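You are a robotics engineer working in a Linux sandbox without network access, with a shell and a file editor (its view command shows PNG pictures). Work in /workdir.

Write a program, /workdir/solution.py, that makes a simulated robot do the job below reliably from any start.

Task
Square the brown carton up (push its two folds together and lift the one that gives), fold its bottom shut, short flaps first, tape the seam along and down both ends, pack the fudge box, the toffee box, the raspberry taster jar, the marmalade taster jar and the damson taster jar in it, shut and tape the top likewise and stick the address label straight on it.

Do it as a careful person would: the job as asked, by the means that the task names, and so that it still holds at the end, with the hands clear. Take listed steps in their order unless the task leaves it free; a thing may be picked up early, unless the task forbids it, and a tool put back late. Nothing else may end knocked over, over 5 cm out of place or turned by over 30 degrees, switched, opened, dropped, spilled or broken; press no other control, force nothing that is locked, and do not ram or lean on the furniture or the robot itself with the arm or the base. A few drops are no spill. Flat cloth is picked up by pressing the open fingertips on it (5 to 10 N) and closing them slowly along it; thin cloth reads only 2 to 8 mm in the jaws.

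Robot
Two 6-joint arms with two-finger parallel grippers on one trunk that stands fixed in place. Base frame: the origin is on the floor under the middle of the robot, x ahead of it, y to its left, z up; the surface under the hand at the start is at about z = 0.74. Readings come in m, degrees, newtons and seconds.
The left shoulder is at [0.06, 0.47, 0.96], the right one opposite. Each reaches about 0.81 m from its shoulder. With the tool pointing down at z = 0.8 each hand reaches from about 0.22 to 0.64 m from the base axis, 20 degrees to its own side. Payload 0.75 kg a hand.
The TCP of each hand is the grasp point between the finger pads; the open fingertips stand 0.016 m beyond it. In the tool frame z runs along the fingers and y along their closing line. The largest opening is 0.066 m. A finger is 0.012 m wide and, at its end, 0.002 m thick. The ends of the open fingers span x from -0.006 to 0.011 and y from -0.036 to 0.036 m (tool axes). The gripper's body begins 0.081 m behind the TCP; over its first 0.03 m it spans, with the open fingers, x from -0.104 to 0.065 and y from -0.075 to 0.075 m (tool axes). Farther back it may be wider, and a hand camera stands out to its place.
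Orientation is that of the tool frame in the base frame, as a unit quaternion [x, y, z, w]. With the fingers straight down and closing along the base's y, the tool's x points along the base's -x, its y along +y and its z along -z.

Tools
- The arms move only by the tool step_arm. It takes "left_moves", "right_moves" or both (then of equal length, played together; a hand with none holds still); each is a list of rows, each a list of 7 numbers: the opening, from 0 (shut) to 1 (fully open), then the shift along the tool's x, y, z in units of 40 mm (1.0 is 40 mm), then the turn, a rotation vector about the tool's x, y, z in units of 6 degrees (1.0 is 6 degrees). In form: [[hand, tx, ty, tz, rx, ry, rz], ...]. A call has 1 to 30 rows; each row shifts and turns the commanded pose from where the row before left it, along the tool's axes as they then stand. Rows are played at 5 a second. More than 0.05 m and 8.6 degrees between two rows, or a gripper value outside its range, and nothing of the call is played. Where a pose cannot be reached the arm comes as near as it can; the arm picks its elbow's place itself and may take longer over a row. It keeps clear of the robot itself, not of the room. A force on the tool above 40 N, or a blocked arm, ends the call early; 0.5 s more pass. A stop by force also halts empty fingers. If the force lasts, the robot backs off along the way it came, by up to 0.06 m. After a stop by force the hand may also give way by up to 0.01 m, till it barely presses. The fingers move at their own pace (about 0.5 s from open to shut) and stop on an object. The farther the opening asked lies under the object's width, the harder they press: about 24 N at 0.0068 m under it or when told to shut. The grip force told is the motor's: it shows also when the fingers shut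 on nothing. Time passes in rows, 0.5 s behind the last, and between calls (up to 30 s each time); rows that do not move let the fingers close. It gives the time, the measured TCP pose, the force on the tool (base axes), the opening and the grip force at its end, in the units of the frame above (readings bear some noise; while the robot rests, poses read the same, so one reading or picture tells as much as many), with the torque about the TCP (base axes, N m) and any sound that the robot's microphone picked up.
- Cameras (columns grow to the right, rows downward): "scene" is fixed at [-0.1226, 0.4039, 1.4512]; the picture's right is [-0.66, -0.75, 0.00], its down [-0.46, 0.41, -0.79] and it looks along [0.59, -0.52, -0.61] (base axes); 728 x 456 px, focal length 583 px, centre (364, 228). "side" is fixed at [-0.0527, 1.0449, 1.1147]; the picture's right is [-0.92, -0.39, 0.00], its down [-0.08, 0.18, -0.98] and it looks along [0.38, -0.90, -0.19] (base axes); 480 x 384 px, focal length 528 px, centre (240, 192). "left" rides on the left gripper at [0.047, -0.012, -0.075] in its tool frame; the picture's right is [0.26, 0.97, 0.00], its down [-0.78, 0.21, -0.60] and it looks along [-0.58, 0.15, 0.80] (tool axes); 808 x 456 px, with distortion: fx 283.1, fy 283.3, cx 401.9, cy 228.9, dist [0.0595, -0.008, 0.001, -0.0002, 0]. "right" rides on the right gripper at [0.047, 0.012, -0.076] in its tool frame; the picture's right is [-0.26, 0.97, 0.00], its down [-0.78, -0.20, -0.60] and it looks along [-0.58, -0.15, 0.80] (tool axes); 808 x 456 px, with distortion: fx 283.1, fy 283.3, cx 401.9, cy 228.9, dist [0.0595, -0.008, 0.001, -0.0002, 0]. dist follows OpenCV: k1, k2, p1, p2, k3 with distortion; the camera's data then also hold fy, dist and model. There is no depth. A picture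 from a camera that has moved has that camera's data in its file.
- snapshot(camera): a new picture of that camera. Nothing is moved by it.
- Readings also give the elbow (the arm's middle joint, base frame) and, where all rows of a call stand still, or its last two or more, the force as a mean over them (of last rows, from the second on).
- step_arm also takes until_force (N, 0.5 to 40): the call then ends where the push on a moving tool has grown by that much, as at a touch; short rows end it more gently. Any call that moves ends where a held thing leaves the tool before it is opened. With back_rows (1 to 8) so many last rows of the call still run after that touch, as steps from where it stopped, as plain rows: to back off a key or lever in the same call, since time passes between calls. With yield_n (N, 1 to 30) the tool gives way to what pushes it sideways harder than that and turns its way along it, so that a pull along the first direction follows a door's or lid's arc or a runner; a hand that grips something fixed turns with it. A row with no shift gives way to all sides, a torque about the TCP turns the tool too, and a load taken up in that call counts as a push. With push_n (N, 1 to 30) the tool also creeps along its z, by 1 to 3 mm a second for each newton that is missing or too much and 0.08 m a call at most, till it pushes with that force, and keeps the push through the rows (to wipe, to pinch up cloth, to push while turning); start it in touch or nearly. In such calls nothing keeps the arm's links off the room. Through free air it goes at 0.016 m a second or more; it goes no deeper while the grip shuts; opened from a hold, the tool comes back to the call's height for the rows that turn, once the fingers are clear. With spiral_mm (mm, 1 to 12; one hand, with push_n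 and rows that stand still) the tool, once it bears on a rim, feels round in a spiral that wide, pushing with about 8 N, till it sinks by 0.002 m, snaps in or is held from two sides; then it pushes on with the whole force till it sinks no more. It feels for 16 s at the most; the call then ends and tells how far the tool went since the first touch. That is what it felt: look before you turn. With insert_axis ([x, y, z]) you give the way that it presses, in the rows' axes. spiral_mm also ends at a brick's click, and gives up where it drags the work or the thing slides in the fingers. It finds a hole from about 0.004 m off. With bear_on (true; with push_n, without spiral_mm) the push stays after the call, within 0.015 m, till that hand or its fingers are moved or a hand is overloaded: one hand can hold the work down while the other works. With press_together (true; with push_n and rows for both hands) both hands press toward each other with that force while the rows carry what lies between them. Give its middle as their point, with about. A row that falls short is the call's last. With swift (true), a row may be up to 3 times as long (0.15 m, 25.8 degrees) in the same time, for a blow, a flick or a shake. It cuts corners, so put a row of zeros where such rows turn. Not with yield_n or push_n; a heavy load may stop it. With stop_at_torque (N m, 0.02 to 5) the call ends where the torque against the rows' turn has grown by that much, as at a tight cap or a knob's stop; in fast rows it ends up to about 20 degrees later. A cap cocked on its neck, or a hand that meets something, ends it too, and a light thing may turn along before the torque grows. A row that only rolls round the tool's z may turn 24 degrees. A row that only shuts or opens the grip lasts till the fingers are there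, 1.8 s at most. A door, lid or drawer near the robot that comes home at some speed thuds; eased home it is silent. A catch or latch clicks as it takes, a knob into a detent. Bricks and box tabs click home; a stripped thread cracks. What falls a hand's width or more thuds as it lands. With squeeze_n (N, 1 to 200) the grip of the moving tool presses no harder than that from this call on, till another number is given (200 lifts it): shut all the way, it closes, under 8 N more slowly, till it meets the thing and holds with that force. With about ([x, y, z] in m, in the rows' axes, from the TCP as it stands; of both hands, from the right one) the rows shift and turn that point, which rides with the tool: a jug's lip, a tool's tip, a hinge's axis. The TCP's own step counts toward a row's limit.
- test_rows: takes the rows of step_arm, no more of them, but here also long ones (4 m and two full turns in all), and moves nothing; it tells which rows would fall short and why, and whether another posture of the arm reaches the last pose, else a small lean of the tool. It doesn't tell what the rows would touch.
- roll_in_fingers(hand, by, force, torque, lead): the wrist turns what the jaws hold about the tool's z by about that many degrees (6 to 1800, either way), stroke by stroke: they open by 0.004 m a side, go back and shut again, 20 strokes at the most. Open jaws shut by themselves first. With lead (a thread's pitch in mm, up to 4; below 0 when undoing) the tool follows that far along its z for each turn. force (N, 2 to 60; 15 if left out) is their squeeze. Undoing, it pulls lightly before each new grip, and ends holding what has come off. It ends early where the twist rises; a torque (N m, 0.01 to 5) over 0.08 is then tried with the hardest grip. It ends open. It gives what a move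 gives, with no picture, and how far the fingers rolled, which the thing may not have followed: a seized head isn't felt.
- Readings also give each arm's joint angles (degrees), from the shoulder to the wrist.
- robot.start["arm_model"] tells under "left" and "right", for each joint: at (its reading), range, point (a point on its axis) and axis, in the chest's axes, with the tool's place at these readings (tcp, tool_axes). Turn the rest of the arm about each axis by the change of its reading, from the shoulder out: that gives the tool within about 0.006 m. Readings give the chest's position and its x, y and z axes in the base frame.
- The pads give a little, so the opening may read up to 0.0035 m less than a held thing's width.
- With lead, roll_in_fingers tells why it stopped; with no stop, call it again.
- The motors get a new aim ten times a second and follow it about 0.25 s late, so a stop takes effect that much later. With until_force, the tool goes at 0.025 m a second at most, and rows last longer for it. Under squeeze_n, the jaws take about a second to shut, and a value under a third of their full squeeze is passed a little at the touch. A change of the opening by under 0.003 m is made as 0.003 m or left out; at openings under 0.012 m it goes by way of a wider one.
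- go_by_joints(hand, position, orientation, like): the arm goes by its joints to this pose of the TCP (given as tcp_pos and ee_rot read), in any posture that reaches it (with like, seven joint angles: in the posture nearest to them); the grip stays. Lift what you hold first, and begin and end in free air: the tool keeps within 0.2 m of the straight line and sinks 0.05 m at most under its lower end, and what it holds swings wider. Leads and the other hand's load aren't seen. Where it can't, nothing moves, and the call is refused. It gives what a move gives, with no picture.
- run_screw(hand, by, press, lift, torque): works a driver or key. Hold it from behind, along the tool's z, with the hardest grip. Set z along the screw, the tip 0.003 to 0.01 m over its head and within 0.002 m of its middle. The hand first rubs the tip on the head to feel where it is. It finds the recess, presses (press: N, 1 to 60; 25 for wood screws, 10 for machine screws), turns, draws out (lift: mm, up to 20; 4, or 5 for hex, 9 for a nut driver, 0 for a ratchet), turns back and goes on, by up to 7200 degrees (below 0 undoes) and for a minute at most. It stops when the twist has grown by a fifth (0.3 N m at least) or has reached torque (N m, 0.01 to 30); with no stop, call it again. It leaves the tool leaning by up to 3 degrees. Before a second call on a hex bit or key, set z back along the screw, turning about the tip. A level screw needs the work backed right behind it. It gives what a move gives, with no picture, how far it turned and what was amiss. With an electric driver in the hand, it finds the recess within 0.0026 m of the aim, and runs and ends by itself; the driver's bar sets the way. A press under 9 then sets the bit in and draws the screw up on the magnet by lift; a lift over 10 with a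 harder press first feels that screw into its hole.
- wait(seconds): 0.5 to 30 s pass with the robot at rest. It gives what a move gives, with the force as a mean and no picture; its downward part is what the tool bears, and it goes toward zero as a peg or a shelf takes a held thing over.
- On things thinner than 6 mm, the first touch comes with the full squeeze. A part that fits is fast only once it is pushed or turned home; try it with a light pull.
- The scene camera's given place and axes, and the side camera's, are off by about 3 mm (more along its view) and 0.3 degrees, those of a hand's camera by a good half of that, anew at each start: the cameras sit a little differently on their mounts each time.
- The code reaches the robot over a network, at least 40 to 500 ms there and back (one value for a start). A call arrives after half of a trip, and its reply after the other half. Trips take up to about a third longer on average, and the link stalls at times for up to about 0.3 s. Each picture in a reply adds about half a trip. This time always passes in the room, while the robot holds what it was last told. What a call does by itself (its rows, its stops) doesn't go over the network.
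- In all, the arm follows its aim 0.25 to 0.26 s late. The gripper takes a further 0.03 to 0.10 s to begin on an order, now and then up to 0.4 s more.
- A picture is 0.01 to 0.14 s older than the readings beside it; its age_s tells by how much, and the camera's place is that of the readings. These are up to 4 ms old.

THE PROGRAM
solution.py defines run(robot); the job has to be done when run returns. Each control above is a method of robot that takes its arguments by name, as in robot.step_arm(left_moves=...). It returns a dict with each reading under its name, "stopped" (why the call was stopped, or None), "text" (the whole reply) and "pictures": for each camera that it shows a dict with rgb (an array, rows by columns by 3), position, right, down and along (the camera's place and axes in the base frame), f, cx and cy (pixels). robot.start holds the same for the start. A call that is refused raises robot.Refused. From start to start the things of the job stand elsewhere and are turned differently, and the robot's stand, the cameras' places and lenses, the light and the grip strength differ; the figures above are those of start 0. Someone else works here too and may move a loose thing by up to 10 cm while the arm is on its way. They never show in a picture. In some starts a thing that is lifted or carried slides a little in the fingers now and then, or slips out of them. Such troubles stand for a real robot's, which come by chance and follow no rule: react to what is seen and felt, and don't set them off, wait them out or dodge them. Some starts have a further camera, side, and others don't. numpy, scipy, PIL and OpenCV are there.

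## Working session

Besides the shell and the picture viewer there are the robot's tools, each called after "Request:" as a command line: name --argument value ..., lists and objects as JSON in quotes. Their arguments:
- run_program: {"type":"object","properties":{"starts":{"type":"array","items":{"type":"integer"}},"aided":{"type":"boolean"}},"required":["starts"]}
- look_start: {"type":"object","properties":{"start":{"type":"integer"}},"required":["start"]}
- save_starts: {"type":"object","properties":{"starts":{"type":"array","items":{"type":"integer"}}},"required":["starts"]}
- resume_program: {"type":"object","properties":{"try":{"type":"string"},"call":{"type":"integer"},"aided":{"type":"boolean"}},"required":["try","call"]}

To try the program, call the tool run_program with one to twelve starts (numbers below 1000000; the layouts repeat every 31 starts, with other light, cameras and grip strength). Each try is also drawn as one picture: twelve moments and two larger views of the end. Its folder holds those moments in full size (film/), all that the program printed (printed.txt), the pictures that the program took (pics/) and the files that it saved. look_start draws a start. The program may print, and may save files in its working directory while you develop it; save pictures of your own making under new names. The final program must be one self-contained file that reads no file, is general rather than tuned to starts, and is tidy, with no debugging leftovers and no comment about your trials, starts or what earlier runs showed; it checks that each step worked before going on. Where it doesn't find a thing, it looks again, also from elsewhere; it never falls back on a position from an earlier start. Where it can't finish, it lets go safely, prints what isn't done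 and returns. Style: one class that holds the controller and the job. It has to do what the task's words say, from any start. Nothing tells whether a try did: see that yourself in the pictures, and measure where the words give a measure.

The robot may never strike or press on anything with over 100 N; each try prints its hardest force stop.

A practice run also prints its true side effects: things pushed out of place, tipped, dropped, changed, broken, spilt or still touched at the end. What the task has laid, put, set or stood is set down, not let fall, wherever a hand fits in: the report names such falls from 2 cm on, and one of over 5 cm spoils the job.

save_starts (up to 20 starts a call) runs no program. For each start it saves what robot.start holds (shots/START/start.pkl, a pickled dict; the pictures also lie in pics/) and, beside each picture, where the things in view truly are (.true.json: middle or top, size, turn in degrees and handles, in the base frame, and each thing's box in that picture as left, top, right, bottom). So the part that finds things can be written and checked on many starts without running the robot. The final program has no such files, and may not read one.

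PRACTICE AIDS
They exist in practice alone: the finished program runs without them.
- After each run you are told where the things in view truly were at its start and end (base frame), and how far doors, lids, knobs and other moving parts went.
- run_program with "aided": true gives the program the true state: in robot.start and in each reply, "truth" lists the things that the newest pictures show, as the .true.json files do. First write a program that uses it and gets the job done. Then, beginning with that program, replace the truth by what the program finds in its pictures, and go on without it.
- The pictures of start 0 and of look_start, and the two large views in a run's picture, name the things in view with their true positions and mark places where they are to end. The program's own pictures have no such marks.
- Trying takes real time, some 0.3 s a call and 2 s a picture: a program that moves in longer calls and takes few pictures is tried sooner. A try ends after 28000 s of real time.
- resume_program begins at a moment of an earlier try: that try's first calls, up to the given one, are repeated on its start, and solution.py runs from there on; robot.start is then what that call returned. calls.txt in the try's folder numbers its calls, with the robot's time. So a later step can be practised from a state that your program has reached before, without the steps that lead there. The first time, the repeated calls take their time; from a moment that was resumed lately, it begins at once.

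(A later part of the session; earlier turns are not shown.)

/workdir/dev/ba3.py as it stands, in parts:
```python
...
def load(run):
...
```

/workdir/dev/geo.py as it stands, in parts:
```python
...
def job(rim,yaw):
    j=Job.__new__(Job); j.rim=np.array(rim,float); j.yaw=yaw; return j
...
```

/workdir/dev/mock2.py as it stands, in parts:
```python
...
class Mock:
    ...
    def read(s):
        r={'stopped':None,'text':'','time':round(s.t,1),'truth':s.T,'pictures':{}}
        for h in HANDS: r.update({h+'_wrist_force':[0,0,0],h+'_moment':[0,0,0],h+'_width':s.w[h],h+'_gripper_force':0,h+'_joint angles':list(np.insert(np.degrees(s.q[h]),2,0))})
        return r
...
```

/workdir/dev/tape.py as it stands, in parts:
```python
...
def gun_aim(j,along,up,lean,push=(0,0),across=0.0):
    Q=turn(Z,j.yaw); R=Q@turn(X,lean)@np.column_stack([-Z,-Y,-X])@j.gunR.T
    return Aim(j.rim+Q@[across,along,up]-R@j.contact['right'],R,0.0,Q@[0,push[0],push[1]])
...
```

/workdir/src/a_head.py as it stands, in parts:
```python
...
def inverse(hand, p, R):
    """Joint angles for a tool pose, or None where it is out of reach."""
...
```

```bash
cd /workdir && cat src/e_carton.py dev/close.py dev/tape.py dev/devtail.py dev/b.sh dev/geo.py; echo ------; cat /tmp/x.py; echo -----; cat /tmp/y.py
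```

```text
    # ---------------------------------------------------------------- the carton

    def edge_aim(self, hand, y, z, push=(0, 0, 0)):
        """Shut fingers leaning so that one edge of their tips leads toward the carton, that edge at y, z."""
        if hand == 'left':
            R, edge = frame([0, -sin(45), -cos(45)], x=-X), np.array([0.003, -0.002, TIP])
        else:
            R, edge = frame([0, sin(38), -cos(38)], x=-Y), np.array([-0.004, 0, TIP])
        return Aim(np.array([self.work[0], y, z]) - R @ edge, R, 0.0, push)

    def fold_aims(self, hinge, opened, force):
        """Both hands on the folds of the carton, opened by so many degrees; `hinge` is the edge it stands on."""
        right, left = min(opened, 84), max(0, opened - 84)
        near = np.array([0, hinge + LENGTH * cos(left), TABLE + BOARD + LENGTH * sin(left)])
        far = np.array([0, hinge - WIDTH * cos(right), TABLE + BOARD + WIDTH * sin(right)])
        push = unit(near - far) * force
        return self.edge_aim('left', *near[1:], -push), self.edge_aim('right', *far[1:], push)

    def bend(self, hinge, first, last, force):
        aims = [self.fold_aims(hinge, a, force(a)) for a in np.linspace(first, last, 2 + int(abs(last - first) / 5))]
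        return self.move(0.07, left=[a for a, _ in aims], right=[b for _, b in aims])

    def clamp_aims(self, centre, yaw, pitch, lean=0, apart=0.0, force=0.0):
        """Open fingertips on both short walls; at pitch 0 the line through the tips is level."""
        aims, along = {}, turn(Z, yaw) @ Y
        for h in HANDS:
            s = SIDE[h]
            R = turn(Z, yaw) @ turn(Y, pitch) @ turn(X, s * lean) @ frame(-s * Y, x=-Z)
            edge = np.array([np.interp(lean, [-3, 3], [0.010, -0.004]), 0, TIP])
            aims[h] = Aim(centre + s * along * (LENGTH / 2 + BOARD + apart) - R @ edge, R, 1.0, -s * along * force)
        return aims

    def poke_aims(self, centre, yaw, apart=0.0, force=0.0):
        """Shut fingertips on the middle of both short walls."""
        aims, along = {}, turn(Z, yaw) @ Y
        for h in HANDS:
            s = SIDE[h]
            R = turn(Z, yaw * 0.4) @ frame([0, -s * sin(45), -cos(45)], x=s * Y)
            tip = centre + s * along * (LENGTH / 2 + BOARD + apart)
            aims[h] = Aim(tip - R @ [-0.004, 0, TIP], R, 0.0, -s * along * force)
        return aims

    def on_carton(self, along, across, up):
        """A point given from the middle of the carton's rim: along the seam, across it and up."""
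        return self.rim + turn(Z, self.yaw) @ [across, along, up]

    def tool(self, tilt_across, tilt_along, heading):
        """Tool axes in the carton's frame: pointing down, turned by the heading, then leant toward +x and +y."""
        lean = np.radians([-tilt_along, tilt_across, 0])
        return turn(Z, self.yaw) @ exp(lean) @ turn(Z, heading) @ frame(-Z, x=-X)

    def on_flap(self, flap, angle, radius, aside=0.0):
        """A point on the outer face of a flap that is folded in by the angle, and the face's normal."""
        out, half, sunk = FLAPS[flap]
        along, normal = Z * cos(angle) - out * sin(angle), out * cos(angle) + Z * sin(angle)
        point = out * half - Z * sunk + along * radius + normal * BOARD + np.abs(np.cross(Z, out)) * aside
        return self.rim + turn(Z, self.yaw) @ point, turn(Z, self.yaw) @ normal

    def push_aim(self, flap, angle, radius, aside, R, grip, force=0.0):
        """The foremost corner of the fingertips on a flap, with their middle at that radius."""
        point, normal = self.on_flap(flap, angle, radius, aside)
        corners = np.array([[x, y * (grip * SPAN / 2 + 0.002), 0] for x in (-0.007, 0.007) for y in (-1, 1)]) @ R.T
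        return Aim(point - R @ [0.003, 0, TIP] - normal * (corners @ normal).min(), R, grip, -force * normal)

    def pull_aim(self, flap, angle, radius, aside, R, force=0.0):
        """Open fingers astride a flap, the tip of the outer one on it."""
        point, normal = self.on_flap(flap, angle, radius, aside)
        outer = np.sign(R[:, 1] @ turn(Z, self.yaw) @ FLAPS[flap][0])
        return Aim(point - R @ [0.003, outer * SPAN / 2, TIP], R, 1.0, -force * normal)

    def pinch_aim(self, flap, angle, radius, aside, R, grip, push=(0, 0, 0)):
        """Fingers on both faces of a flap and turned with it; R is for the upright flap."""
        point, normal = self.on_flap(flap, angle, radius, aside)
        R = turn(np.cross(turn(Z, self.yaw) @ FLAPS[flap][0], Z), angle) @ R
        return Aim(point - normal * BOARD / 2 - R @ [0.003, 0, TIP], R, grip, push)

    def sweep(self, speed, poses, **more):
        """Both hands through a list of aims for the two."""
        return self.move(speed, **{h: [pose[h] for pose in poses] for h in HANDS}, **more)

    def finger_aim(self, hand, point, push=(0, 0, 0), grip=0.0):
        """Fingertips at a point, the tool leaning toward its shoulder no more than the reach needs."""
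        out = unit((point - shoulder(hand)) * [1, 1, 0])
        frames = [frame(out * sin(tilt) - Z * cos(tilt), x=-out - Z) for tilt in range(0, 55, 3)]
        aims = [Aim(point - R @ [0.003, 0, TIP], R, grip, push) for R in frames]
        return max(aims, key=lambda a: min(leeway(inverse(hand, a.p, a.R)), 12) - a.R[2, 2])

    def slide_flat(self, centre, yaw, goal):
        """Draws the flat carton to the goal, square to the robot, under a fingertip of each hand."""
        def spots(t, height, force):
            middle, along = centre + (goal - centre) * t, turn(Z, yaw * (1 - t)) @ Y
            return {h: self.finger_aim(h, middle + along * SIDE[h] * 0.13 + Z * height, -Z * force) for h in HANDS}
        self.travel(**spots(0, 0.05, 0))
        self.move(0.08, **spots(0, 0.008, 0))
        self.move(hold=1, **spots(0, 0.008, 7))
        self.move(0.08, hold=1, **spots(1, 0.008, 7))
        self.move(**spots(1, 0.008, 0))
        self.move(**spots(1, 0.06, 0))

def close_flaps(j):
    T=j.tool; RA=T(8,0,0); RB=T(0,-50,90)
    def A(a,r,f=0): return j.pull_aim('left',a,r,0.012,RA,f)
    def B(a,r,f=0): return j.push_aim('right',a,r,0,RB,1.0,f)
    j.travel(left=shifted(A(-18,0.055),Z*0.05),right=B(-22,0.05))
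    j.move(0.08,left=A(-15,0.055),right=B(-15,0.05)); j.settle(*HANDS); j.show('pre','scene')
    j.move(0.05,left=[A(0,0.055),A(20,0.055,1),A(40,0.055,2)],right=[B(0,0.05),B(20,0.05,2),B(45,0.05,3)]); j.show(40,'scene')
    j.move(0.05,left=[A(60,0.057,2.5),A(80,0.06,3)],right=[B(65,0.047,4),B(88,0.042,5)]); j.show(80,'scene')
    j.move(0.05,left=[A(92,0.066,3),A(101,0.072,3)],right=[B(102,0.036,6),B(106,0.033,7)]); j.show(100,'scene')
    j.move(0.06,left=shifted(j.aim['left'],0,push=-Z*6),right=[B(80,0.036),shifted(B(60,0.036),turn(Z,j.yaw)@[0,-0.05,0.03])]); j.show('over','scene','left')
    j.save('held'); long_flaps(j)
def long_flaps(j):
    T=j.tool
    RP=T(0,-72,-90); E=turn(Z,j.yaw)@Y
    def P(a,g,f=0): return j.pinch_aim('near',a,0.054,-0.07,RP,g,-Z*f)
    j.travel(right=shifted(P(0,0.6),-E*0.06+Z*0.01)); j.move(0.08,right=P(0,0.6)); j.settle('right'); j.grip('right',0); j.show('pinch','scene')
    for a in (12,25,42,58):
        j.move(0.05,right=P(a,0,4)); j.show(a,'scene')
    j.move(0.06,right=[P(30,0,1),P(26,0.3)],hold=1); j.move(right=shifted(P(26,0.3),-E*0.06+Z*0.01)); j.show('left it','scene'); j.save('pre')
    RC=T(-39,-40,-42); RD=T(-22,-32,-42)
    def C(a,f=0,R=RC): return j.push_aim('near',a,0.06,-0.012,R,0.0,f)
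    j.travel(right=C(5)); j.show('pre','scene')
    j.move(0.05,right=[C(25),C(40,2.5)]); j.show(40,'scene')
    j.move(0.05,right=[C(58,5)]); j.show(58,'scene')
    j.move(0.1,left=[shifted(j.aim['left'],Z*0.02,push=(0,0,0)),shifted(j.aim['left'],turn(Z,j.yaw)@[0.03,0.03,0.11],push=(0,0,0))]); j.show('out','scene')
    j.move(0.05,right=[C(75,7),C(90,18,RD)]); j.show(90,'scene'); j.save('near')
    RE=T(0,22,-90)
    def D(a,r,f=0,d=0): x=j.pull_aim('far',a,r,0.06,RE,f); return x._replace(push=x.push-Z*d)
    j.travel(left=shifted(D(-18,0.056),Z*0.05)); j.move(0.08,left=D(-15,0.056)); j.show('pre','scene')
    j.move(0.05,left=[D(0,0.056),D(15,0.054,6,4)]); j.show(15,'scene'); j.move(0.05,left=[D(45,0.05,7,3)]); j.show(45,'scene')
    j.move(0.05,left=[D(70,0.047,8),D(90,0.042,12)]); j.show(90,'scene')
    j.move(0.08,left=shifted(j.aim['left'],0,push=-Z*16),right=shifted(j.aim['right'],turn(Z,j.yaw)@[-0.04,-0.04,0.07],push=(0,0,0))); j.show('shut','scene','side','left','right'); j.save('shut')
ROLLER=np.array([0.141,-0.051,0.0])
GUNPTS=np.vstack([shell((-0.153,-0.03),(-0.03,-0.004),(-0.02,0.02),0.02),shell((0.06,0.153),(-0.063,-0.02),(-0.029,0.029),0.02),[[0.032+0.055*cos(a),0.0075+0.055*sin(a),z] for a in range(0,360,20) for z in (-0.029,0.029)]])
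def take_gun(j,tilt=30,at=(-0.052,-0.0165,-0.008)):
    t=j.robot.truth.setdefault('red tape gun',dict(centre=[0.429,-0.451,0.769],yaw=10)); c=np.array(t['centre']); G=turn(Z,t['yaw']); j.gun_home=(c,G)
    Rg=frame([sin(tilt),0,-cos(tilt)],x=-X); at=np.array(at); a=Aim(c+G@at,G@Rg,0.8)
    j.blocks['gun']=Block(c,G,np.array([0.153,0.063,0.029]))
    j.travel(right=shifted(a,Z*0.07)); j.move(0.08,right=a); j.settle('right'); j.grip('right',0); j.gun_grip=a._replace(grip=0)
    del j.blocks['gun']
    j.gunR=Rg.T; j.contact['right']=Rg.T@(ROLLER-at); j.load['right']=(GUNPTS-at)@Rg
    j.move(0.08,right=shifted(j.aim['right'],Z*0.1))
def gun_aim(j,along,up,lean,push=(0,0),across=0.0):
    Q=turn(Z,j.yaw); R=Q@turn(X,lean)@np.column_stack([-Z,-Y,-X])@j.gunR.T
    return Aim(j.rim+Q@[across,along,up]-R@j.contact['right'],R,0.0,Q@[0,push[0],push[1]])
def gun_truth(j,tag=''):
    t=j.robot.truth['red tape gun']; p,R=j.pose('right'); print('   gun',tag,{k:v for k,v in t.items() if k not in('name','box','size')},'exp',mm(j.point('right',j.contact['right']-j.gunR@ROLLER)))
def compliance(j,h):
    p,R,pts,ax=linkage(h,j.solve(h,j.aim[h])); Jv=np.cross(ax,p+R@j.contact[h]-pts); return Jv.T@(Jv/STIFFNESS[:,None])
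def roll(j,steps,log=True,cams=()):
    """steps: along, up, lean, direction of the press (deg, 0 = +along, -90 = down), force"""
    Q=turn(Z,j.yaw)
    for along,up,lean,d,f in steps:
        n=Q@[0,cos(d),sin(d)]; j.drag=j.drag-n*(n@j.drag) if f else j.drag
        a=gun_aim(j,along,up,lean); j.move(0.06,right=a._replace(push=n*f+j.drag))
        e=j.behind('right'); 
        if not j.mock: j.drag=j.drag+0.7*np.linalg.solve(compliance(j,'right')+np.eye(3)*0.0005,e-n*(n@e)*(f>0))
        if log: print(f'  {along*1000:.0f} {up*1000:.0f} {lean} f{f} e{mm(Q.T@e)} drag{np.round(Q.T@j.drag,1)} lean {np.degrees(np.arctan2(*(Q.T@j.pose("right")[1]@j.gunR@X*[0,1,-1])[1:])):.0f}'.replace('  ',' '))

# ------------------------------------------------------------------ dev harness
import pickle, os, sys
sys.path.insert(0,'/workdir/dev')
np.set_printoptions(suppress=True,precision=4,linewidth=200)
class Count:
    def __init__(s,robot): s.r=robot; s.n=0; s.start=robot.start; s.Refused=robot.Refused; s.truth={t['name']:t for t in robot.start.get('truth',[])}
    def __getattr__(s,name):
        f=getattr(s.r,name)
        def g(**kw):
            s.n+=1; r=f(**kw)
            if name=='snapshot': s.truth.update({t['name']:t for t in r.get('truth',[])}); s.fresh={t['name']:t for t in r.get('truth',[])}
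            elif name=='step_arm':
                ex=[l for l in r['text'].split('\n') if l and not l.startswith(('time','left_','right_','chest','left joints','right joints'))]
                if ex: print('   !',s.n,r['time'],' '.join(ex)[:260])
            return r
        return g
def mm(v): return str(np.round(np.asarray(v)*1000).astype(int).tolist()).replace(' ','')
class Dev(Job):
    def __init__(s,robot,start=None,ck=None):
        super().__init__(Count(robot)); s.mock=type(robot).__name__=='Mock'; s.jlog=[]
        if start is not None:
            from cal0 import CAL
            for h in HANDS: s.offset[h]=np.radians(CAL[start][h][0]); s.aim[h]=Aim(*s.pose(h),1.0)
        if ck:
            d=pickle.load(open(f'/workdir/runs/{ck}.ck','rb')); s.robot.n=d.pop('calls'); s.robot.truth=d.pop('truth')
            for k,v in d.items(): setattr(s,k,s.thaw(v))
            if s.mock: robot.set(s.command,s.aim); s.reading=robot.read()
    def freeze(s,v):
        if isinstance(v,tuple) and hasattr(v,'_fields'): return ('@',type(v).__name__,[s.freeze(x) for x in v])
        if isinstance(v,dict): return {k:s.freeze(x) for k,x in v.items()}
        if isinstance(v,list): return [s.freeze(x) for x in v]
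        return v
    def thaw(s,v):
        if isinstance(v,tuple) and len(v)==3 and isinstance(v[0],str) and v[0]=='@': return globals()[v[1]](*[s.thaw(x) for x in v[2]])
        if isinstance(v,dict): return {k:s.thaw(x) for k,x in v.items()}
        if isinstance(v,list): return [s.thaw(x) for x in v]
        return v
    def save(s,name):
        if s.mock: return
        d={k:s.freeze(v) for k,v in s.__dict__.items() if k not in('robot','mock','jlog')}; d['calls']=s.robot.n; d['truth']=s.robot.truth
        pickle.dump(d,open(name+'.ck','wb')); print('CK',name,'call',s.robot.n,'t',s.reading['time'])
    def snap(s,*cams):
        for c in cams: s.robot.snapshot(camera=c)
    def show(s,tag,*cams,hands=HANDS):
        o=str(tag)
        for h in hands: o+=f" {h[0]}{mm(s.point(h,s.contact[h]))} b{mm(s.behind(h))} F{mm(np.array(s.reading[h+'_wrist_force'])/1000)}"+(f" w{s.width(h)*1000:.1f}" if 0.002<s.width(h)<0.064 else '')
        T={}
        for c in cams: s.snap(c); T.update(s.robot.fresh)
        if T:
            o+=' |'
            for n,t in sorted(T.items()):
                if 'now' in t and 'carton' in n and abs(t['now'])>0.25 and 'back wall' not in n: o+=f" {'w' if 'wall' in n else ''.join(w[0] for w in n.split()[2:4])}={t['now']:.{int(abs(t['now'])<10 or 'wall' in n)}f}"
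            for n in ('brown carton','red tape gun')[:1+getattr(s,'showgun',0)]:
                c=T.get(n)
                if c: o+=f" {n.split()[-1][0]}{mm(c['centre'])} y{c['yaw']:.0f} t{c['tilt']}"
        print(o); s.jlog.append({h:(s.command[h],s.joints(h),s.offset[h],s.lag[h],s.aim[h].push,s.reading[h+'_wrist_force']) for h in HANDS})
        if not s.mock: pickle.dump(s.jlog,open('jlog.pkl','wb'))
        return s.robot.truth
    def true_carton(s,look=True):
        if look and not s.mock: s.snap('scene')
        t=s.robot.truth['brown carton inside']; yaw=(t['yaw']+90+90)%180-90
        s.rim=np.array([t['top'][0],t['top'][1],t['top'][2]+0.006]); s.yaw=yaw
        s.blocks['carton']=Block(s.rim-Z*DEPTH/2,turn(Z,yaw),np.array([0.08,0.11,0.127])); print('carton',mm(s.rim),yaw)
#!/bin/sh
# dev build: src + harness + stdin, then a dry run
cd /workdir; cat src/*.py dev/devtail.py > solution.py; cat >> solution.py; python3 dev/mock2.py $1 2>&1 | tail -16
"""offline margins: exec src, carton model"""
import glob,numpy as np
from scipy.spatial import cKDTree
exec(''.join(open(f).read() for f in sorted(glob.glob('/workdir/src/*.py'))))
np.set_printoptions(suppress=True,precision=3,linewidth=200)
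def fine(opening,pitch=0.009):
    half=opening*SPAN/2
    parts=[shell((-0.038,0.022),(-0.075,0.075),(-0.100,-0.077),pitch),shell((0.022,0.066),(-0.030,0.030),(-0.097,-0.073),pitch),
           shell((-0.104,-0.060),(-0.022,0.022),(-0.135,-0.088),pitch),shell((-0.06,-0.03),(-0.02,0.02),(-0.135,-0.1),pitch),shell((-0.033,0.033),(-0.033,0.033),(-0.225,-0.100),0.014)]
    for z in np.linspace(TIP,-0.076,14):
        low,high,thick=(np.interp(-z,[-TIP,0.02,0.045],v) for v in ([-0.004,-0.018,-0.028],[0.010,0.021,0.028],[0.002,0.020,0.027]))
        toe=(TIP-z)*0.087
        parts.append([[x,s*(half+y),z] for x,y in ((low,toe),(high,toe),((low+high)/2,toe),(low,thick),(high,thick),((low+high)/2,thick)) for s in (1,-1)])
    return np.vstack(parts)
FINE={k:fine(k/4) for k in range(5)}
def carton_blocks(rim,yaw,ang,solid=True):
    """ang: left short, right short, far long, near long (deg inward)"""
    Q=turn(Z,yaw); B={}
    if solid: B['body']=Block(np.r_[rim[:2],(rim[2]+TABLE)/2],Q,np.array([0.0785,0.1085,(rim[2]-TABLE)/2]))
    for n,o,h,w,a,dz in zip(('ls','rs','far','near'),(Y,-Y,X,-X),(0.105,0.105,0.075,0.075),(0.072,0.072,0.102,0.102),ang,(-0.004,-0.004,0,0)):
        o=Q@o; al=Z*cos(a)-o*sin(a); nr=o*cos(a)+Z*sin(a)
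        B[n]=Block(rim+o*h+Z*dz+al*FLAP/2+nr*BOARD/2,frame(al,x=nr),np.array([BOARD/2,w+0.0,FLAP/2]))
        if not solid: B[n+'w']=Block(np.r_[(rim+o*(h+BOARD/2))[:2],(rim[2]+TABLE)/2+dz/2],frame(Z,x=o),np.array([BOARD/2,w+0.003,(rim[2]+dz-TABLE)/2]))
    return B
ROOM={'table':Block(np.array([0.5,0,TABLE-0.5]),np.eye(3),np.array([1,1.5,0.5])),'stand':Block(np.array([-0.22,0,0.33]),np.eye(3),np.array([0.4,0.6,0.5]))}
def cloud(h,a,load=None):
    S=FINE[round((a.grip or 0)*4)]
    if load is not None: S=np.vstack([S,load])
    P=a.p+S@a.R.T; q=inverse(h,a.p,a.R); r=np.zeros(len(P)); d=TIP-S[:,2]
    if load is not None: d[-len(load):]=1
    if q is not None:
        J=linkage(h,q)[2]; t=np.linspace(0,1,12)[:,None]; A=np.vstack([J[2]+(J[3]-J[2])*t,J[2]+(J[1]-J[2])*t]); P=np.vstack([P,A]); r=np.r_[r,np.full(24,0.033)]; d=np.r_[d,np.ones(24)]
    return P,r,d,q
def margins(aims,blocks,skip=0.03,loads={}):
    """leeway deg, clearance mm (parts further than skip from the tips) with name, hand-hand mm"""
    C={h:cloud(h,a,loads.get(h)) for h,a in aims.items()}; out={}
    for h,(P,r,d,q) in C.items():
        m=d>skip; g={n:(gap(P[m],b)-r[m]).min() for n,b in {**blocks,**ROOM}.items()}; n=min(g,key=g.get)
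        out[h]=(leeway(q),g[n]*1000,n)
    hh=99
    if len(C)==2:
        (P,r,_,_),(P2,r2,_,_)=C.values(); dd,ii=cKDTree(P2).query(P,distance_upper_bound=0.1); ok=np.isfinite(dd)
        if ok.any(): hh=min(99,(dd[ok]-r[ok]-r2[ii[ok]]).min()*1000)
    return out,hh
def report(tag,aims,blocks,**k):
    o,hh=margins(aims,blocks,**k); print(tag,' '.join(f"{h[0]}: lee {v[0]:.0f} clr {v[1]:.0f} {v[2]}" for h,v in o.items()),f'hh {hh:.0f}')
def job(rim,yaw):
    j=Job.__new__(Job); j.rim=np.array(rim,float); j.yaw=yaw; return j
def search(f,x0,sig,n=400,seed=0):
    g=np.random.default_rng(seed); x=np.array(x0,float); b=f(x); s=1.0
    for i in range(n):
        y=x+g.normal(0,1,len(x))*np.array(sig)*s*(g.random(len(x))<0.6); v=f(y)
        if v>b: x,b=y,v; s=min(1.5,s*1.3)
        else: s=max(0.12,s*0.97)
    return b,x
------
def run(robot):
    j=Dev(robot,ck='030_start0/pre'); j.drag=np.zeros(3); W=-0.1205; H=0.0155
    roll(j,[(W,-0.055,60,0,1),(W,-0.055,60,0,5),(W,-0.045,60,0,5),(W,-0.033,60,0,5),(W,-0.021,58,0,5),(W,-0.01,55,0,4),(W,0.0,50,0,2)])
    roll(j,[(W,0.012,42,0,0),(-0.113,0.021,32,0,0),(-0.1,0.021,22,0,0)]); j.show('corner','left',hands=[])
    roll(j,[(-0.095,H,15,-90,2),(-0.095,H,12,-90,7),(-0.08,H,10,-90,7),(-0.06,H,10,-90,7),(-0.04,H,10,-90,7)]); j.show('top','left','scene'); gun_truth(j); j.save('top')
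    Q=turn(Z,j.yaw); R=j.tool(32,10,0)
    def L(z,f): return j.push_aim('far',90,0.02,0.04,R,0.0,f)._replace() if not z else shifted(j.push_aim('far',90,0.02,0.04,R,0.0,0),Z*z)
    j.move(left=[shifted(j.aim['left'],0,push=(0,0,0)),shifted(j.aim['left'],Q@[0,0.03,0.04],push=(0,0,0))]); j.show('off','left','scene',hands=[])
    j.move(left=[shifted(j.aim['left'],Q@[0.08,0.0,0.0]),L(0.04,0),L(0,0),L(0,15)]); j.show('side','left','scene',hands=['left']); j.save('side')
    roll(j,[(a,H,10-(a+0.02)*150,-90,7) for a in (-0.02,0.0,0.025,0.05,0.075,0.095)]); j.show('end','left','scene','side'); gun_truth(j); j.save('end')
-----
def carry(j,h,n,a,b):
    A=j.finger_aim(h,np.array([*a,0.752]),grip=1.0); B=j.finger_aim(h,np.array([*b,0.752]),grip=None)
    j.travel(**{h:shifted(A,Z*0.06)}); j.snap(h); a=j.robot.truth[n+' taster jar']['centre'][:2]; A=j.finger_aim(h,np.array([*a,0.752]),grip=1.0); j.move(**{h:shifted(A,Z*0.06)}); j.move(0.08,**{h:A}); j.grip(h,0.4)
    j.move(**{h:shifted(A,Z*0.07,grip=None)}); j.move(**{h:shifted(B,Z*0.07)}); j.move(0.06,hold=1,**{h:B}); j.grip(h,1); j.move(**{h:shifted(B,Z*0.07)})
def run(robot):
    j=Dev(robot,0); j.work=np.array([0.37,0.0,TABLE])
    carry(j,'left','damson',(0.345,0.172),(0.30,0.44)); carry(j,'left','raspberry',(0.332,0.106),(0.37,0.44)); carry(j,'left','marmalade',(0.483,0.091),(0.44,0.44))
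    j.slide_flat(np.array([0.42,-0.14,TABLE]),0,np.array([0.37,-0.07,TABLE]))
    c=j.show('slid','scene')['brown carton']['centre']; j.save('flat')
    hinge=c[1]-0.105
    if j.mock: hinge=-0.1
    a,b=j.fold_aims(hinge,2,0); a,b=shifted(a,Y*0.012-Z*0.001),shifted(b,-Y*0.012)
    j.travel(left=shifted(a,Z*0.04),right=shifted(b,Z*0.04)); j.move(0.05,left=a,right=b); j.show('down')
    j.move(0.03,left=shifted(a,-Y*0.014),right=shifted(b,Y*0.014)); j.show('touch')
    a,b=j.fold_aims(hinge,2,17); j.move(left=a,right=b,hold=1); j.show('push','scene')
    F=lambda t:np.interp(t,[2,15,50,90],[17,15,10,7])
    for s,e in ((2,12),(12,84),(84,132)):
        j.bend(hinge,s,e,F); j.show(e,'scene')
    j.save('bent')
    j.bend(hinge,132,90,lambda t:np.interp(t,[90,132],[2,6])); j.show('back','scene')
    a,b=j.fold_aims(hinge,80,0); j.move(0.05,left=shifted(a,Y*0.02+Z*0.004),right=shifted(b,-Y*0.02)); j.show('free','scene'); j.save('tube')
    c=np.array([0.377,-0.001,0.818]); j.blocks['carton']=Block(c,np.eye(3),np.array([0.127,0.115,0.08]))
    j.move(left=shifted(j.aim['left'],Y*0.04+Z*0.03),right=shifted(j.aim['right'],-Y*0.04))
    j.travel(**j.clamp_aims(c,0,25,0.035)); j.move(0.05,**j.clamp_aims(c,0,25,0.0)); j.move(hold=1,**j.clamp_aims(c,0,25,0,8)); j.show('clamp','scene')
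    up=np.array([0.37,0,0.915]); A=[j.clamp_aims(up,0,0,0,8)]+[j.clamp_aims(up,p,0,0,8) for p in (30,60,90)]
    j.move(0.08,**A[0]); j.show('up','scene')
    j.move(0.1,**{h:[a[h] for a in A[1:]] for h in HANDS}); j.show('turned','scene')
    c=np.array([0.37,0,TABLE+FLAP+DEPTH/2]); j.move(0.05,hold=1,**j.clamp_aims(c,90,0,0,8)); j.show('down','scene')
    j.move(**j.clamp_aims(c,90,0,0,0)); j.move(0.05,**j.clamp_aims(c,90,0,0.04,0)); T=j.show('free','scene','side'); j.save('stood')
    j.blocks['carton']=Block(c,np.eye(3),np.array([0.08,0.11,0.127]))
    rim=TABLE+FLAP+DEPTH
    def fa(h,a,r=0.05,lean=None):
        s=SIDE[h]; lean=np.interp(a,[0,90,130],[50,25,0]); R=frame([0,-s*sin(lean),-cos(lean)],x=-X)
        p=np.array([0.37,s*(LENGTH/2-r*sin(a)+0.005*cos(a)),rim-0.004+r*cos(a)+0.005*sin(a)])
        return Aim(p-R@[0.003,0,TIP],R,0.0)
    j.travel(**{h:fa(h,-25) for h in HANDS})
    for a0,a1 in ((-25,45),(45,90),(90,105)):
        j.move(0.05,**{h:[fa(h,a) for a in np.linspace(a0,a1,5)[1:]] for h in HANDS}); j.show(a1,'scene')
    j.save('short')
    j.move(0.05,**{h:[fa(h,a) for a in (90,70,50,30,10)] for h in HANDS}); j.show('rel','scene','side')
```

```bash
cd /workdir && tail -n 60 runs/023_start0/solution.py; cat runs/031_start0/printed.txt | tail -50; ls runs/031_start0 runs/031_start0/pics ck ck/*
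```

```text
            d=pickle.load(open(f'/workdir/runs/{ck}.ck','rb')); s.robot.n=d.pop('calls'); s.robot.truth=d.pop('truth')
            for k,v in d.items(): setattr(s,k,s.thaw(v))
            if s.mock: robot.set(s.command,s.aim); s.reading=robot.read()
    def freeze(s,v):
        if isinstance(v,tuple) and hasattr(v,'_fields'): return ('@',type(v).__name__,[s.freeze(x) for x in v])
        if isinstance(v,dict): return {k:s.freeze(x) for k,x in v.items()}
        if isinstance(v,list): return [s.freeze(x) for x in v]
        return v
    def thaw(s,v):
        if isinstance(v,tuple) and len(v)==3 and isinstance(v[0],str) and v[0]=='@': return globals()[v[1]](*[s.thaw(x) for x in v[2]])
        if isinstance(v,dict): return {k:s.thaw(x) for k,x in v.items()}
        if isinstance(v,list): return [s.thaw(x) for x in v]
        return v
    def save(s,name):
        if s.mock: return
        d={k:s.freeze(v) for k,v in s.__dict__.items() if k not in('robot','mock','jlog')}; d['calls']=s.robot.n; d['truth']=s.robot.truth
        pickle.dump(d,open(name+'.ck','wb')); print('CK',name,'call',s.robot.n,'t',s.reading['time'])
    def snap(s,*cams):
        for c in cams: s.robot.snapshot(camera=c)
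    def show(s,tag,*cams,hands=HANDS):
        o=str(tag)
        for h in hands: o+=f" {h[0]}{mm(s.point(h,Z*TIP))} b{mm(s.behind(h))} F{mm(np.array(s.reading[h+'_wrist_force'])/1000)}"+(f" w{s.width(h)*1000:.1f}" if 0.002<s.width(h)<0.064 else '')
        T={}
        for c in cams: s.snap(c); T.update(s.robot.fresh)
        if T:
            o+=' |'
            for n,t in sorted(T.items()):
                if 'now' in t and 'carton' in n and abs(t['now'])>0.6 and 'back wall' not in n: o+=f" {'w' if 'wall' in n else ''.join(w[0] for w in n.split()[2:4])}={t['now']:.0f}"
            for n in ('brown carton','red tape gun')[:1+getattr(s,'showgun',0)]:
                c=T.get(n)
                if c: o+=f" {n.split()[-1][0]}{mm(c['centre'])} y{c['yaw']:.0f} t{c['tilt']}"
        print(o); s.jlog.append({h:(s.command[h],s.joints(h),s.offset[h],s.lag[h],s.aim[h].push,s.reading[h+'_wrist_force']) for h in HANDS})
        if not s.mock: pickle.dump(s.jlog,open('jlog.pkl','wb'))
        return s.robot.truth
def fa(h,a,r=0.05,lean=None):
    rim=TABLE+FLAP+DEPTH
    s=SIDE[h]; lean=np.interp(a,[0,90,130],[50,25,0]); R=frame([0,-s*sin(lean),-cos(lean)],x=-X)
    p=np.array([0.37,s*(LENGTH/2-r*sin(a)+0.005*cos(a)),rim-0.004+r*cos(a)+0.005*sin(a)])
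    return Aim(p-R@[0.003,0,TIP],R,0.0)
def run(robot):
    j=Dev(robot,ck='022_start0/bent'); hinge=-0.104
    robot=j.robot; robot.wait(seconds=12)
    j.bend(hinge,132,90,lambda t:np.interp(t,[90,132],[2,6]))
    a,b=j.fold_aims(hinge,74,0); j.move(0.05,left=shifted(a,Y*0.02+Z*0.004),right=shifted(b,-Y*0.02)); T=j.show('free','scene'); j.save('tube')
    c=np.array(T['brown carton']['centre']); th=T['brown carton left wall']['now']; c=np.array([c[0],c[1]-0.075*cos(th),0.824])
    if j.mock: c=np.array([0.37,0,0.824])
    j.blocks['carton']=Block(c,np.eye(3),np.array([0.127,0.115,0.08]))
    j.move(left=shifted(j.aim['left'],Y*0.04+Z*0.03),right=shifted(j.aim['right'],-Y*0.04))
    j.travel(**j.clamp_aims(c+Z*0.02,90,0,0.035)); j.move(0.05,**j.clamp_aims(c,90,0,0.03)); j.move(0.05,**j.clamp_aims(c,90,0,0.0)); j.show('touch','scene'); j.move(hold=1,**j.clamp_aims(c,90,0,0,10)); j.show('clamp','scene')
    up=np.array([0.37,0,0.92]); A=[j.clamp_aims(up,p,0,0,10) for p in (90,120,150,180)]
    j.move(0.08,**A[0]); j.show('up','scene')
    j.move(0.1,**{h:[a[h] for a in A[1:]] for h in HANDS}); j.show('turned','scene')
    c=np.array([0.37,0,TABLE+FLAP+DEPTH/2]); j.move(0.05,hold=1,**j.clamp_aims(c,180,0,0,10)); j.show('down','scene')
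    j.move(**j.clamp_aims(c,180,0,0,0)); j.move(0.05,**j.clamp_aims(c,180,0,0.04,0)); T=j.show('free','scene','side'); j.save('stood')
    j.blocks['carton']=Block(c,np.eye(3),np.array([0.08,0.11,0.127]))
    j.travel(**{h:fa(h,-25) for h in HANDS})
    for a0,a1 in ((-25,45),(45,90),(90,105)):
        j.move(0.05,**{h:[fa(h,a) for a in np.linspace(a0,a1,5)[1:]] for h in HANDS}); j.show(a1,'scene')
    j.save('short')
    j.move(0.05,**{h:[fa(h,a) for a in (90,70,50,30,10)] for h in HANDS}); j.show('rel','scene','side')
 -120 -55 60 f1 e[1,-2,5] drag[-0.2 -0.2 0.5] lean 60
 -120 -55 60 f5 e[3,-3,0] drag[0.4 0.3 0.2] lean 61
 -120 -45 60 f5 e[5,-6,2] drag[ 1.5 0.4 -0.1] lean 61
 -120 -33 60 f5 e[1,-6,-4] drag[ 2.3 0.4 -0.8] lean 62
 -120 -21 58 f5 e[-2,-6,-4] drag[ 2.3 0.1 -1. ] lean 59
 -120 -10 55 f4 e[-3,-7,-3] drag[ 1.9 -0. -1.2] lean 56
 -120 0 50 f2 e[-3,-2,-1] drag[ 1.2 -0.2 -0.9] lean 51
 -120 12 42 f0 e[1,5,5] drag[ 1.  0.1 -0.5] lean 42
 -113 21 32 f0 e[1,1,1] drag[ 1.3 0.2 -0.6] lean 33
 -100 21 22 f0 e[1,-1,2] drag[ 1.1 -0.1 -0. ] lean 23
corner | bb=90 fb=90 lb=90 w=90.1 rb=90 c[294,-91,866] y-49 t90
 -95 16 15 f2 e[3,7,7] drag[ 2.7 0.9 -1.4] lean 14
 -95 16 12 f7 e[9,15,16] drag[ 6.9 2.8 -3.4] lean 10
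   ! 164 268.5 heard: rip
 -80 16 10 f7 e[-4,9,1] drag[6.1 3.4 0.1] lean 11
 -60 16 10 f7 e[0,-19,2] drag[5.1 1.7 1.5] lean 14
Traceback (most recent call last):
  File "solution.py", line 540, in run
    roll(j,[(-0.095,H,15,-90,2),(-0.095,H,12,-90,7),(-0.08,H,10,-90,7),(-0.06,H,10,-90,7),(-0.04,H,10,-90,7)]); j.show('top','left','scene'); gun_truth(j); j.save('top')
    ~~~~^^^^^^^^^^^^^^^^^^^^^^^^^^^^^^^^^^^^^^^^^^^^^^^^^^^^^^^^^^^^^^^^^^^^^^^^^^^^^^^^^^^^^^^^^^^^^^^^^^^^^^
  File "solution.py", line 532, in roll
    a=gun_aim(j,along,up,lean); j.move(0.06,right=a._replace(push=n*f+j.drag))
                                ~~~~~~^^^^^^^^^^^^^^^^^^^^^^^^^^^^^^^^^^^^^^^^
  File "solution.py", line 254, in move
    return self.follow({h: p + p[-1:] * hold for h, p in paths.items()}, **(options or {}))
           ~~~~~~~~~~~^^^^^^^^^^^^^^^^^^^^^^^^^^^^^^^^^^^^^^^^^^^^^^^^^^^^^^^^^^^^^^^^^^^^^
  File "solution.py", line 219, in follow
    rows = {h: self.rows(h, path + path[-1:] * (count - len(path))) for h, path in paths.items()}
               ~~~~~~~~~^^^^^^^^^^^^^^^^^^^^^^^^^^^^^^^^^^^^^^^^^^^
  File "solution.py", line 205, in rows
    q = self.solve(hand, aim)
  File "solution.py", line 198, in solve
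    raise RuntimeError(f'the {hand} hand cannot reach {np.round(aim.p, 3)}')
RuntimeError: the right hand cannot reach [ 0.432 -0.125  1.117]
ck:

runs/031_start0:
calls.txt
film
film.png
jlog.pkl
pics
printed.txt
solution.py

runs/031_start0/pics:
190_side.json
190_side.png
202_left.json
202_left.pngls: cannot access 'ck/*': No such file or directory
```

View /workdir/start0/pics/000_scene.png

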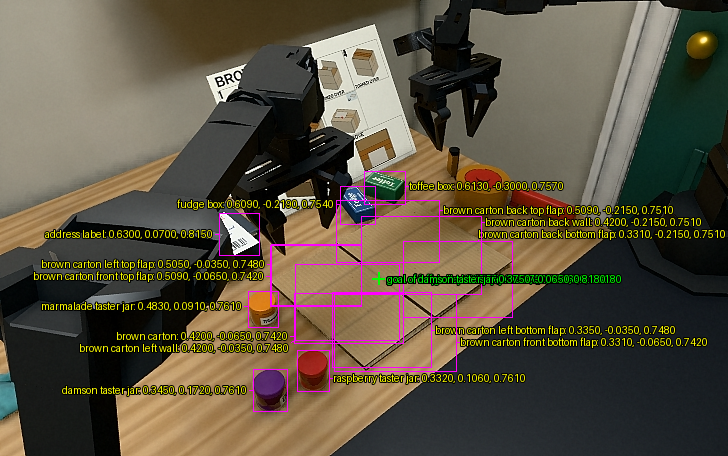

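View /workdir/runs/031_start0/film.png

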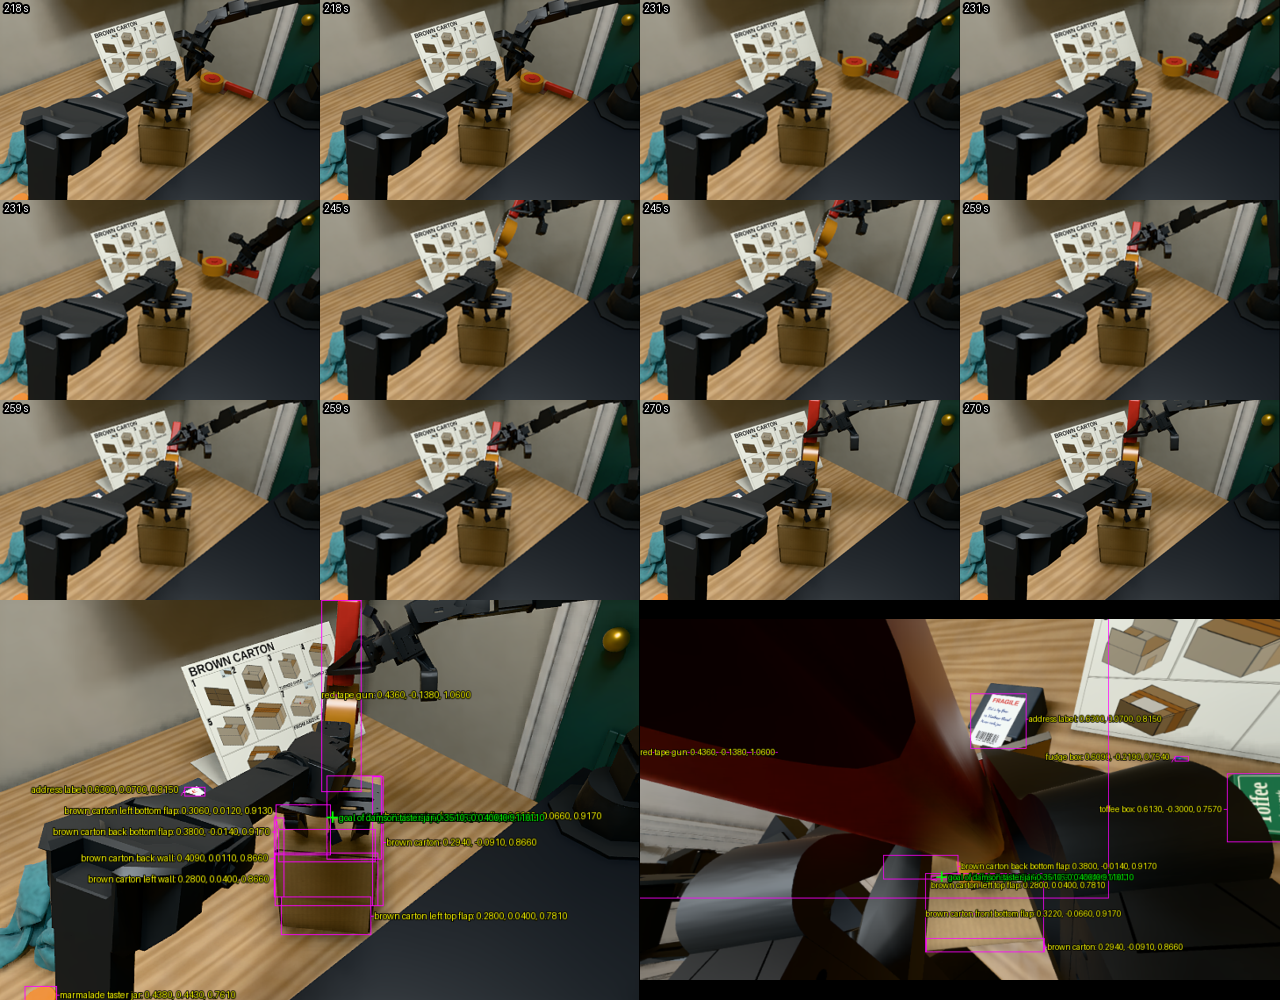

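```bash
cd /workdir && ls runs/031_start0/film runs/031_start0/pics runs/030_start0/pics | head -60; cat dev/mock2.py; cat dev/last.sh dev/crop.py dev/mont.py; cat dev/cal0.py
```

```text
runs/030_start0/pics:
168_right.json
168_right.png
177_right.json
177_right.png
187_scene.json
187_scene.png
188_right.json
188_right.png
189_side.json
189_side.png
191_scene.json
191_scene.png
192_right.json
192_right.png
194_scene.json
194_scene.png
195_right.json
195_right.png
197_scene.json
197_scene.png
198_left.json
198_left.png
200_scene.json
200_scene.png
201_left.json
201_left.png
203_scene.json
203_scene.png
204_left.json
204_left.png
205_right.json
205_right.png

runs/031_start0/film:
00_218s.png
01_218s.png
02_231s.png
03_231s.png
04_231s.png
05_245s.png
06_245s.png
07_259s.png
08_259s.png
09_259s.png
10_270s.png
11_270s.png

runs/031_start0/pics:
190_side.json
190_side.png
202_left.json
202_left.png
"""kinematic dry run of solution.py"""
import sys,os,pickle,runpy,glob,json,io,contextlib; sys.path.insert(0,'/workdir/dev')
import numpy as np
G=runpy.run_path('/workdir/solution.py'); fw,inv,exp,HANDS=G['forward'],G['inverse'],G['exp'],G['HANDS']
class Mock:
    mock=True
    class Refused(Exception): pass
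    def __init__(s,i):
        s.start=pickle.load(open(f'/workdir/shots/{i}/start.pkl','rb')); s.t=0; s.n=0
        s.T=[t for f in glob.glob(f'/workdir/shots/{i}/pics/*.true.json') for t in json.load(open(f))['things']]; s.start['truth']=s.T
        s.q={h:np.radians(np.delete(s.start[h+'_joint angles'],2)) for h in HANDS}; s.w={h:0.0659 for h in HANDS}
    def set(s,q,aim): s.q=dict(q); s.T=[]
    def read(s):
        r={'stopped':None,'text':'','time':round(s.t,1),'truth':s.T,'pictures':{}}
        for h in HANDS: r.update({h+'_wrist_force':[0,0,0],h+'_moment':[0,0,0],h+'_width':s.w[h],h+'_gripper_force':0,h+'_joint angles':list(np.insert(np.degrees(s.q[h]),2,0))})
        return r
    def step_arm(s,**kw):
        s.n+=1
        for h in HANDS:
            rows=kw.get(h+'_moves') or []; assert len(rows)<=30
            for row in rows:
                p,R=fw(h,s.q[h]); t=np.array(row[1:4])*0.04; w=np.radians(row[4:7])*6
                assert np.linalg.norm(t)<=0.05 and np.degrees(np.linalg.norm(w))<=8.6 and 0<=row[0]<=1,('row too long',row)
                q=inv(h,p+R@t,R@exp(w))
                if G['leeway'](q)<-2: print('MOCK: limit',h,'call',s.n,None if q is None else np.degrees(q).round())
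                elif np.abs(q-s.q[h]).max()>0.5: print('MOCK: jump',h,'call',s.n,np.degrees(q).round())
                if q is not None: s.q[h]=q
                s.w[h]=row[0]*0.0659
        s.t+=0.7+0.2*max(len(kw.get(h+'_moves') or []) for h in HANDS); return s.read()
    def wait(s,seconds): return s.read()
    def snapshot(s,camera): return {'pictures':{camera:s.start['pictures'].get(camera)},'truth':s.T,'text':'','stopped':None}
buf=io.StringIO(); os.chdir('/tmp'); m=Mock(int(sys.argv[1]) if len(sys.argv)>1 else 0)
try:
    with contextlib.redirect_stdout(buf): G['run'](m)
    print('mock ok',round(m.t),'s')
finally:
    print('\n'.join([l for l in buf.getvalue().split('\n') if l.startswith(('WARN','MOCK','DBG'))][:14]))
#!/bin/sh
# last.sh cols width [sed range]: montage of the newest run's pictures
cd /workdir; r=$(ls -dt runs/*/ | head -1); echo $r; tail -1 $r/calls.txt
python3 dev/mont.py pics/a.png $1 $2 $(ls $r/pics/*.png | grep -v 000_ | sed -n "${3:-1,\$}p")
import sys,glob,os
from PIL import Image, ImageDraw
# crop.py cam x0 y0 x1 y1 cols width [first last]: crops of the newest run's pictures of one camera
r=sorted(glob.glob('/workdir/runs/*/'))[-1] if 'RUN' not in os.environ else '/workdir/runs/'+os.environ['RUN']+'/'
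cam=sys.argv[1]; box=tuple(map(int,sys.argv[2:6])); cols,w=int(sys.argv[6]),int(sys.argv[7])
fs=[f for f in sorted(glob.glob(r+f'pics/*_{cam}.png')) if '000_' not in f.split('/')[-1][:4]]
if len(sys.argv)>8: fs=fs[int(sys.argv[8]):int(sys.argv[9]) or None]
h=round(w*(box[3]-box[1])/(box[2]-box[0])); W=Image.new('RGB',(cols*w,h*-(-len(fs)//cols)))
for j,f in enumerate(fs):
    a=Image.open(f).convert('RGB'); a=a.rotate(180) if cam in('left','right') else a
    a=a.crop(box).resize((w,h),Image.BICUBIC).point(lambda v:255*(v/255)**0.8); ImageDraw.Draw(a).text((3,3),f.split('/')[-1],fill='yellow'); W.paste(a,(j%cols*w,j//cols*h))
W.save('/workdir/pics/a.png'); print(r,len(fs),open(r+'calls.txt').read().split('\n')[-2])
import sys,glob
from PIL import Image, ImageDraw
# usage: mont.py out cols width files...   (hand pictures are turned upright)
out,cols,w=sys.argv[1],int(sys.argv[2]),int(sys.argv[3]); fs=sys.argv[4:]
ims=[]
for f in fs:
    a=Image.open(f).convert('RGB')
    if f.endswith('_left.png') or f.endswith('_right.png'): a=a.rotate(180)
    a=a.resize((w,round(a.height*w/a.width)),Image.LANCZOS)
    ImageDraw.Draw(a).text((4,4),'/'.join(f.split('/')[-3:]),fill='yellow'); ims.append(a)
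h=max(a.height for a in ims); rows=-(-len(ims)//cols)
W=Image.new('RGB',(cols*w,rows*h))
for j,a in enumerate(ims): W.paste(a,((j%cols)*w,(j//cols)*h))
W.save(out)
CAL={0:{'left':([0.36,0.11,0.09,0.45,-1.46,3.81],[-0.92,-0.2,3.76],[-0.14,-0.09,-0.26]),'right':([-1.72,-0.27,-0.11,3.26,1.93,0.1],[0.21,0.05,0.65],[-0.02,0.15,0.14])},
     1:{'left':([-0.4,-0.05,-0.52,0.4,-1.93,-1.46],[2.48,0.6,-2.16],[0.01,-0.18,-0.08]),'right':([0.57,-0.01,-0.24,-1.12,-3.54,1.69],[3.17,1.31,-3.87],[0.09,-0.19,0.08])}}
```

```bash
cd /workdir && cat > /tmp/g.py <<'EOF'
exec(open('/workdir/dev/geo.py').read()); exec(open('/workdir/dev/tape.py').read())
import pickle
d=pickle.load(open('/workdir/runs/030_start0/pre.ck','rb'))
j=job(d['rim'],d['yaw']); j.gunR=d['gunR']; j.contact=d['contact']; print(j.rim,j.yaw)
for al,up,lean in [(-0.12,-0.055,60),(-0.12,0,50),(-0.1,0.02,22),(-0.08,.0155,10),(-0.06,.0155,10),(-0.04,.0155,10),(0,.0155,10),(0,.0155,0),(0.05,.0155,0),(0.1,.0155,-10),(0.12,0,-40),(0.12,-0.06,-55)]:
    a=gun_aim(j,al,up,lean); q=inverse('right',a.p,a.R); print(al,up,lean,None if q is None else np.degrees(q).round())
s=pickle.load(open('/workdir/shots/0/start.pkl','rb'))
for x in s['arm_model']['right']['joints'] if 'joints' in s['arm_model']['right'] else s['arm_model']['right']: print(x)
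EOF
python3 /tmp/g.py
```

```text
[ 0.349 -0.042  0.917] 41.0
-0.12 -0.055 60 [  3.  31. 103.  97.  62. 111.]
-0.12 0 50 [  6.  17. 102.  88.  54. 120.]
-0.1 0.02 22 [ 23.  -0. 103.  57.  32. 137.]
-0.08 0.0155 10 [ 36.  -4. 103.  26.  23. 162.]
-0.06 0.0155 10 [ 39.  -4. 103.  19.  21. 170.]
-0.04 0.0155 10 [ 42.  -4. 104.  11.  21. 179.]
0 0.0155 10 [  49.   -4.  103.   -6.   20. -161.]
0 0.0155 0 [  57.   -2.   99.  -32.   28. -143.]
0.05 0.0155 0 [  65.    1.   95.  -41.   33. -132.]
0.1 0.0155 -10 [  78.   11.   82.  -52.   48. -127.]
0.12 0 -40 [  92.   38.   51.  -66.   73. -142.]
0.12 -0.06 -55 [  96.   55.   40.  -74.   79. -146.]
at
range
point
axis
slides
tcp
tool_axes
```

```bash
cd /workdir && python3 -c "
import pickle
s=pickle.load(open('/workdir/shots/0/start.pkl','rb'))
print(s['arm_model']['right']['range'])
"; python3 dev/mont.py pics/a.png 2 808 runs/030_start0/pics/168_right.png runs/030_start0/pics/177_right.png runs/030_start0/pics/188_right.png runs/030_start0/pics/198_left.png; ls pics | head -80
```

```text
[[-175.0, 175.0], [-104.0, 70.0], [0.0, 0.0], [2.0, 178.0], [-175.0, 175.0], [-105.0, 126.0], [-175.0, 175.0]]
a.png
b.png
m0.png
m1.png
```

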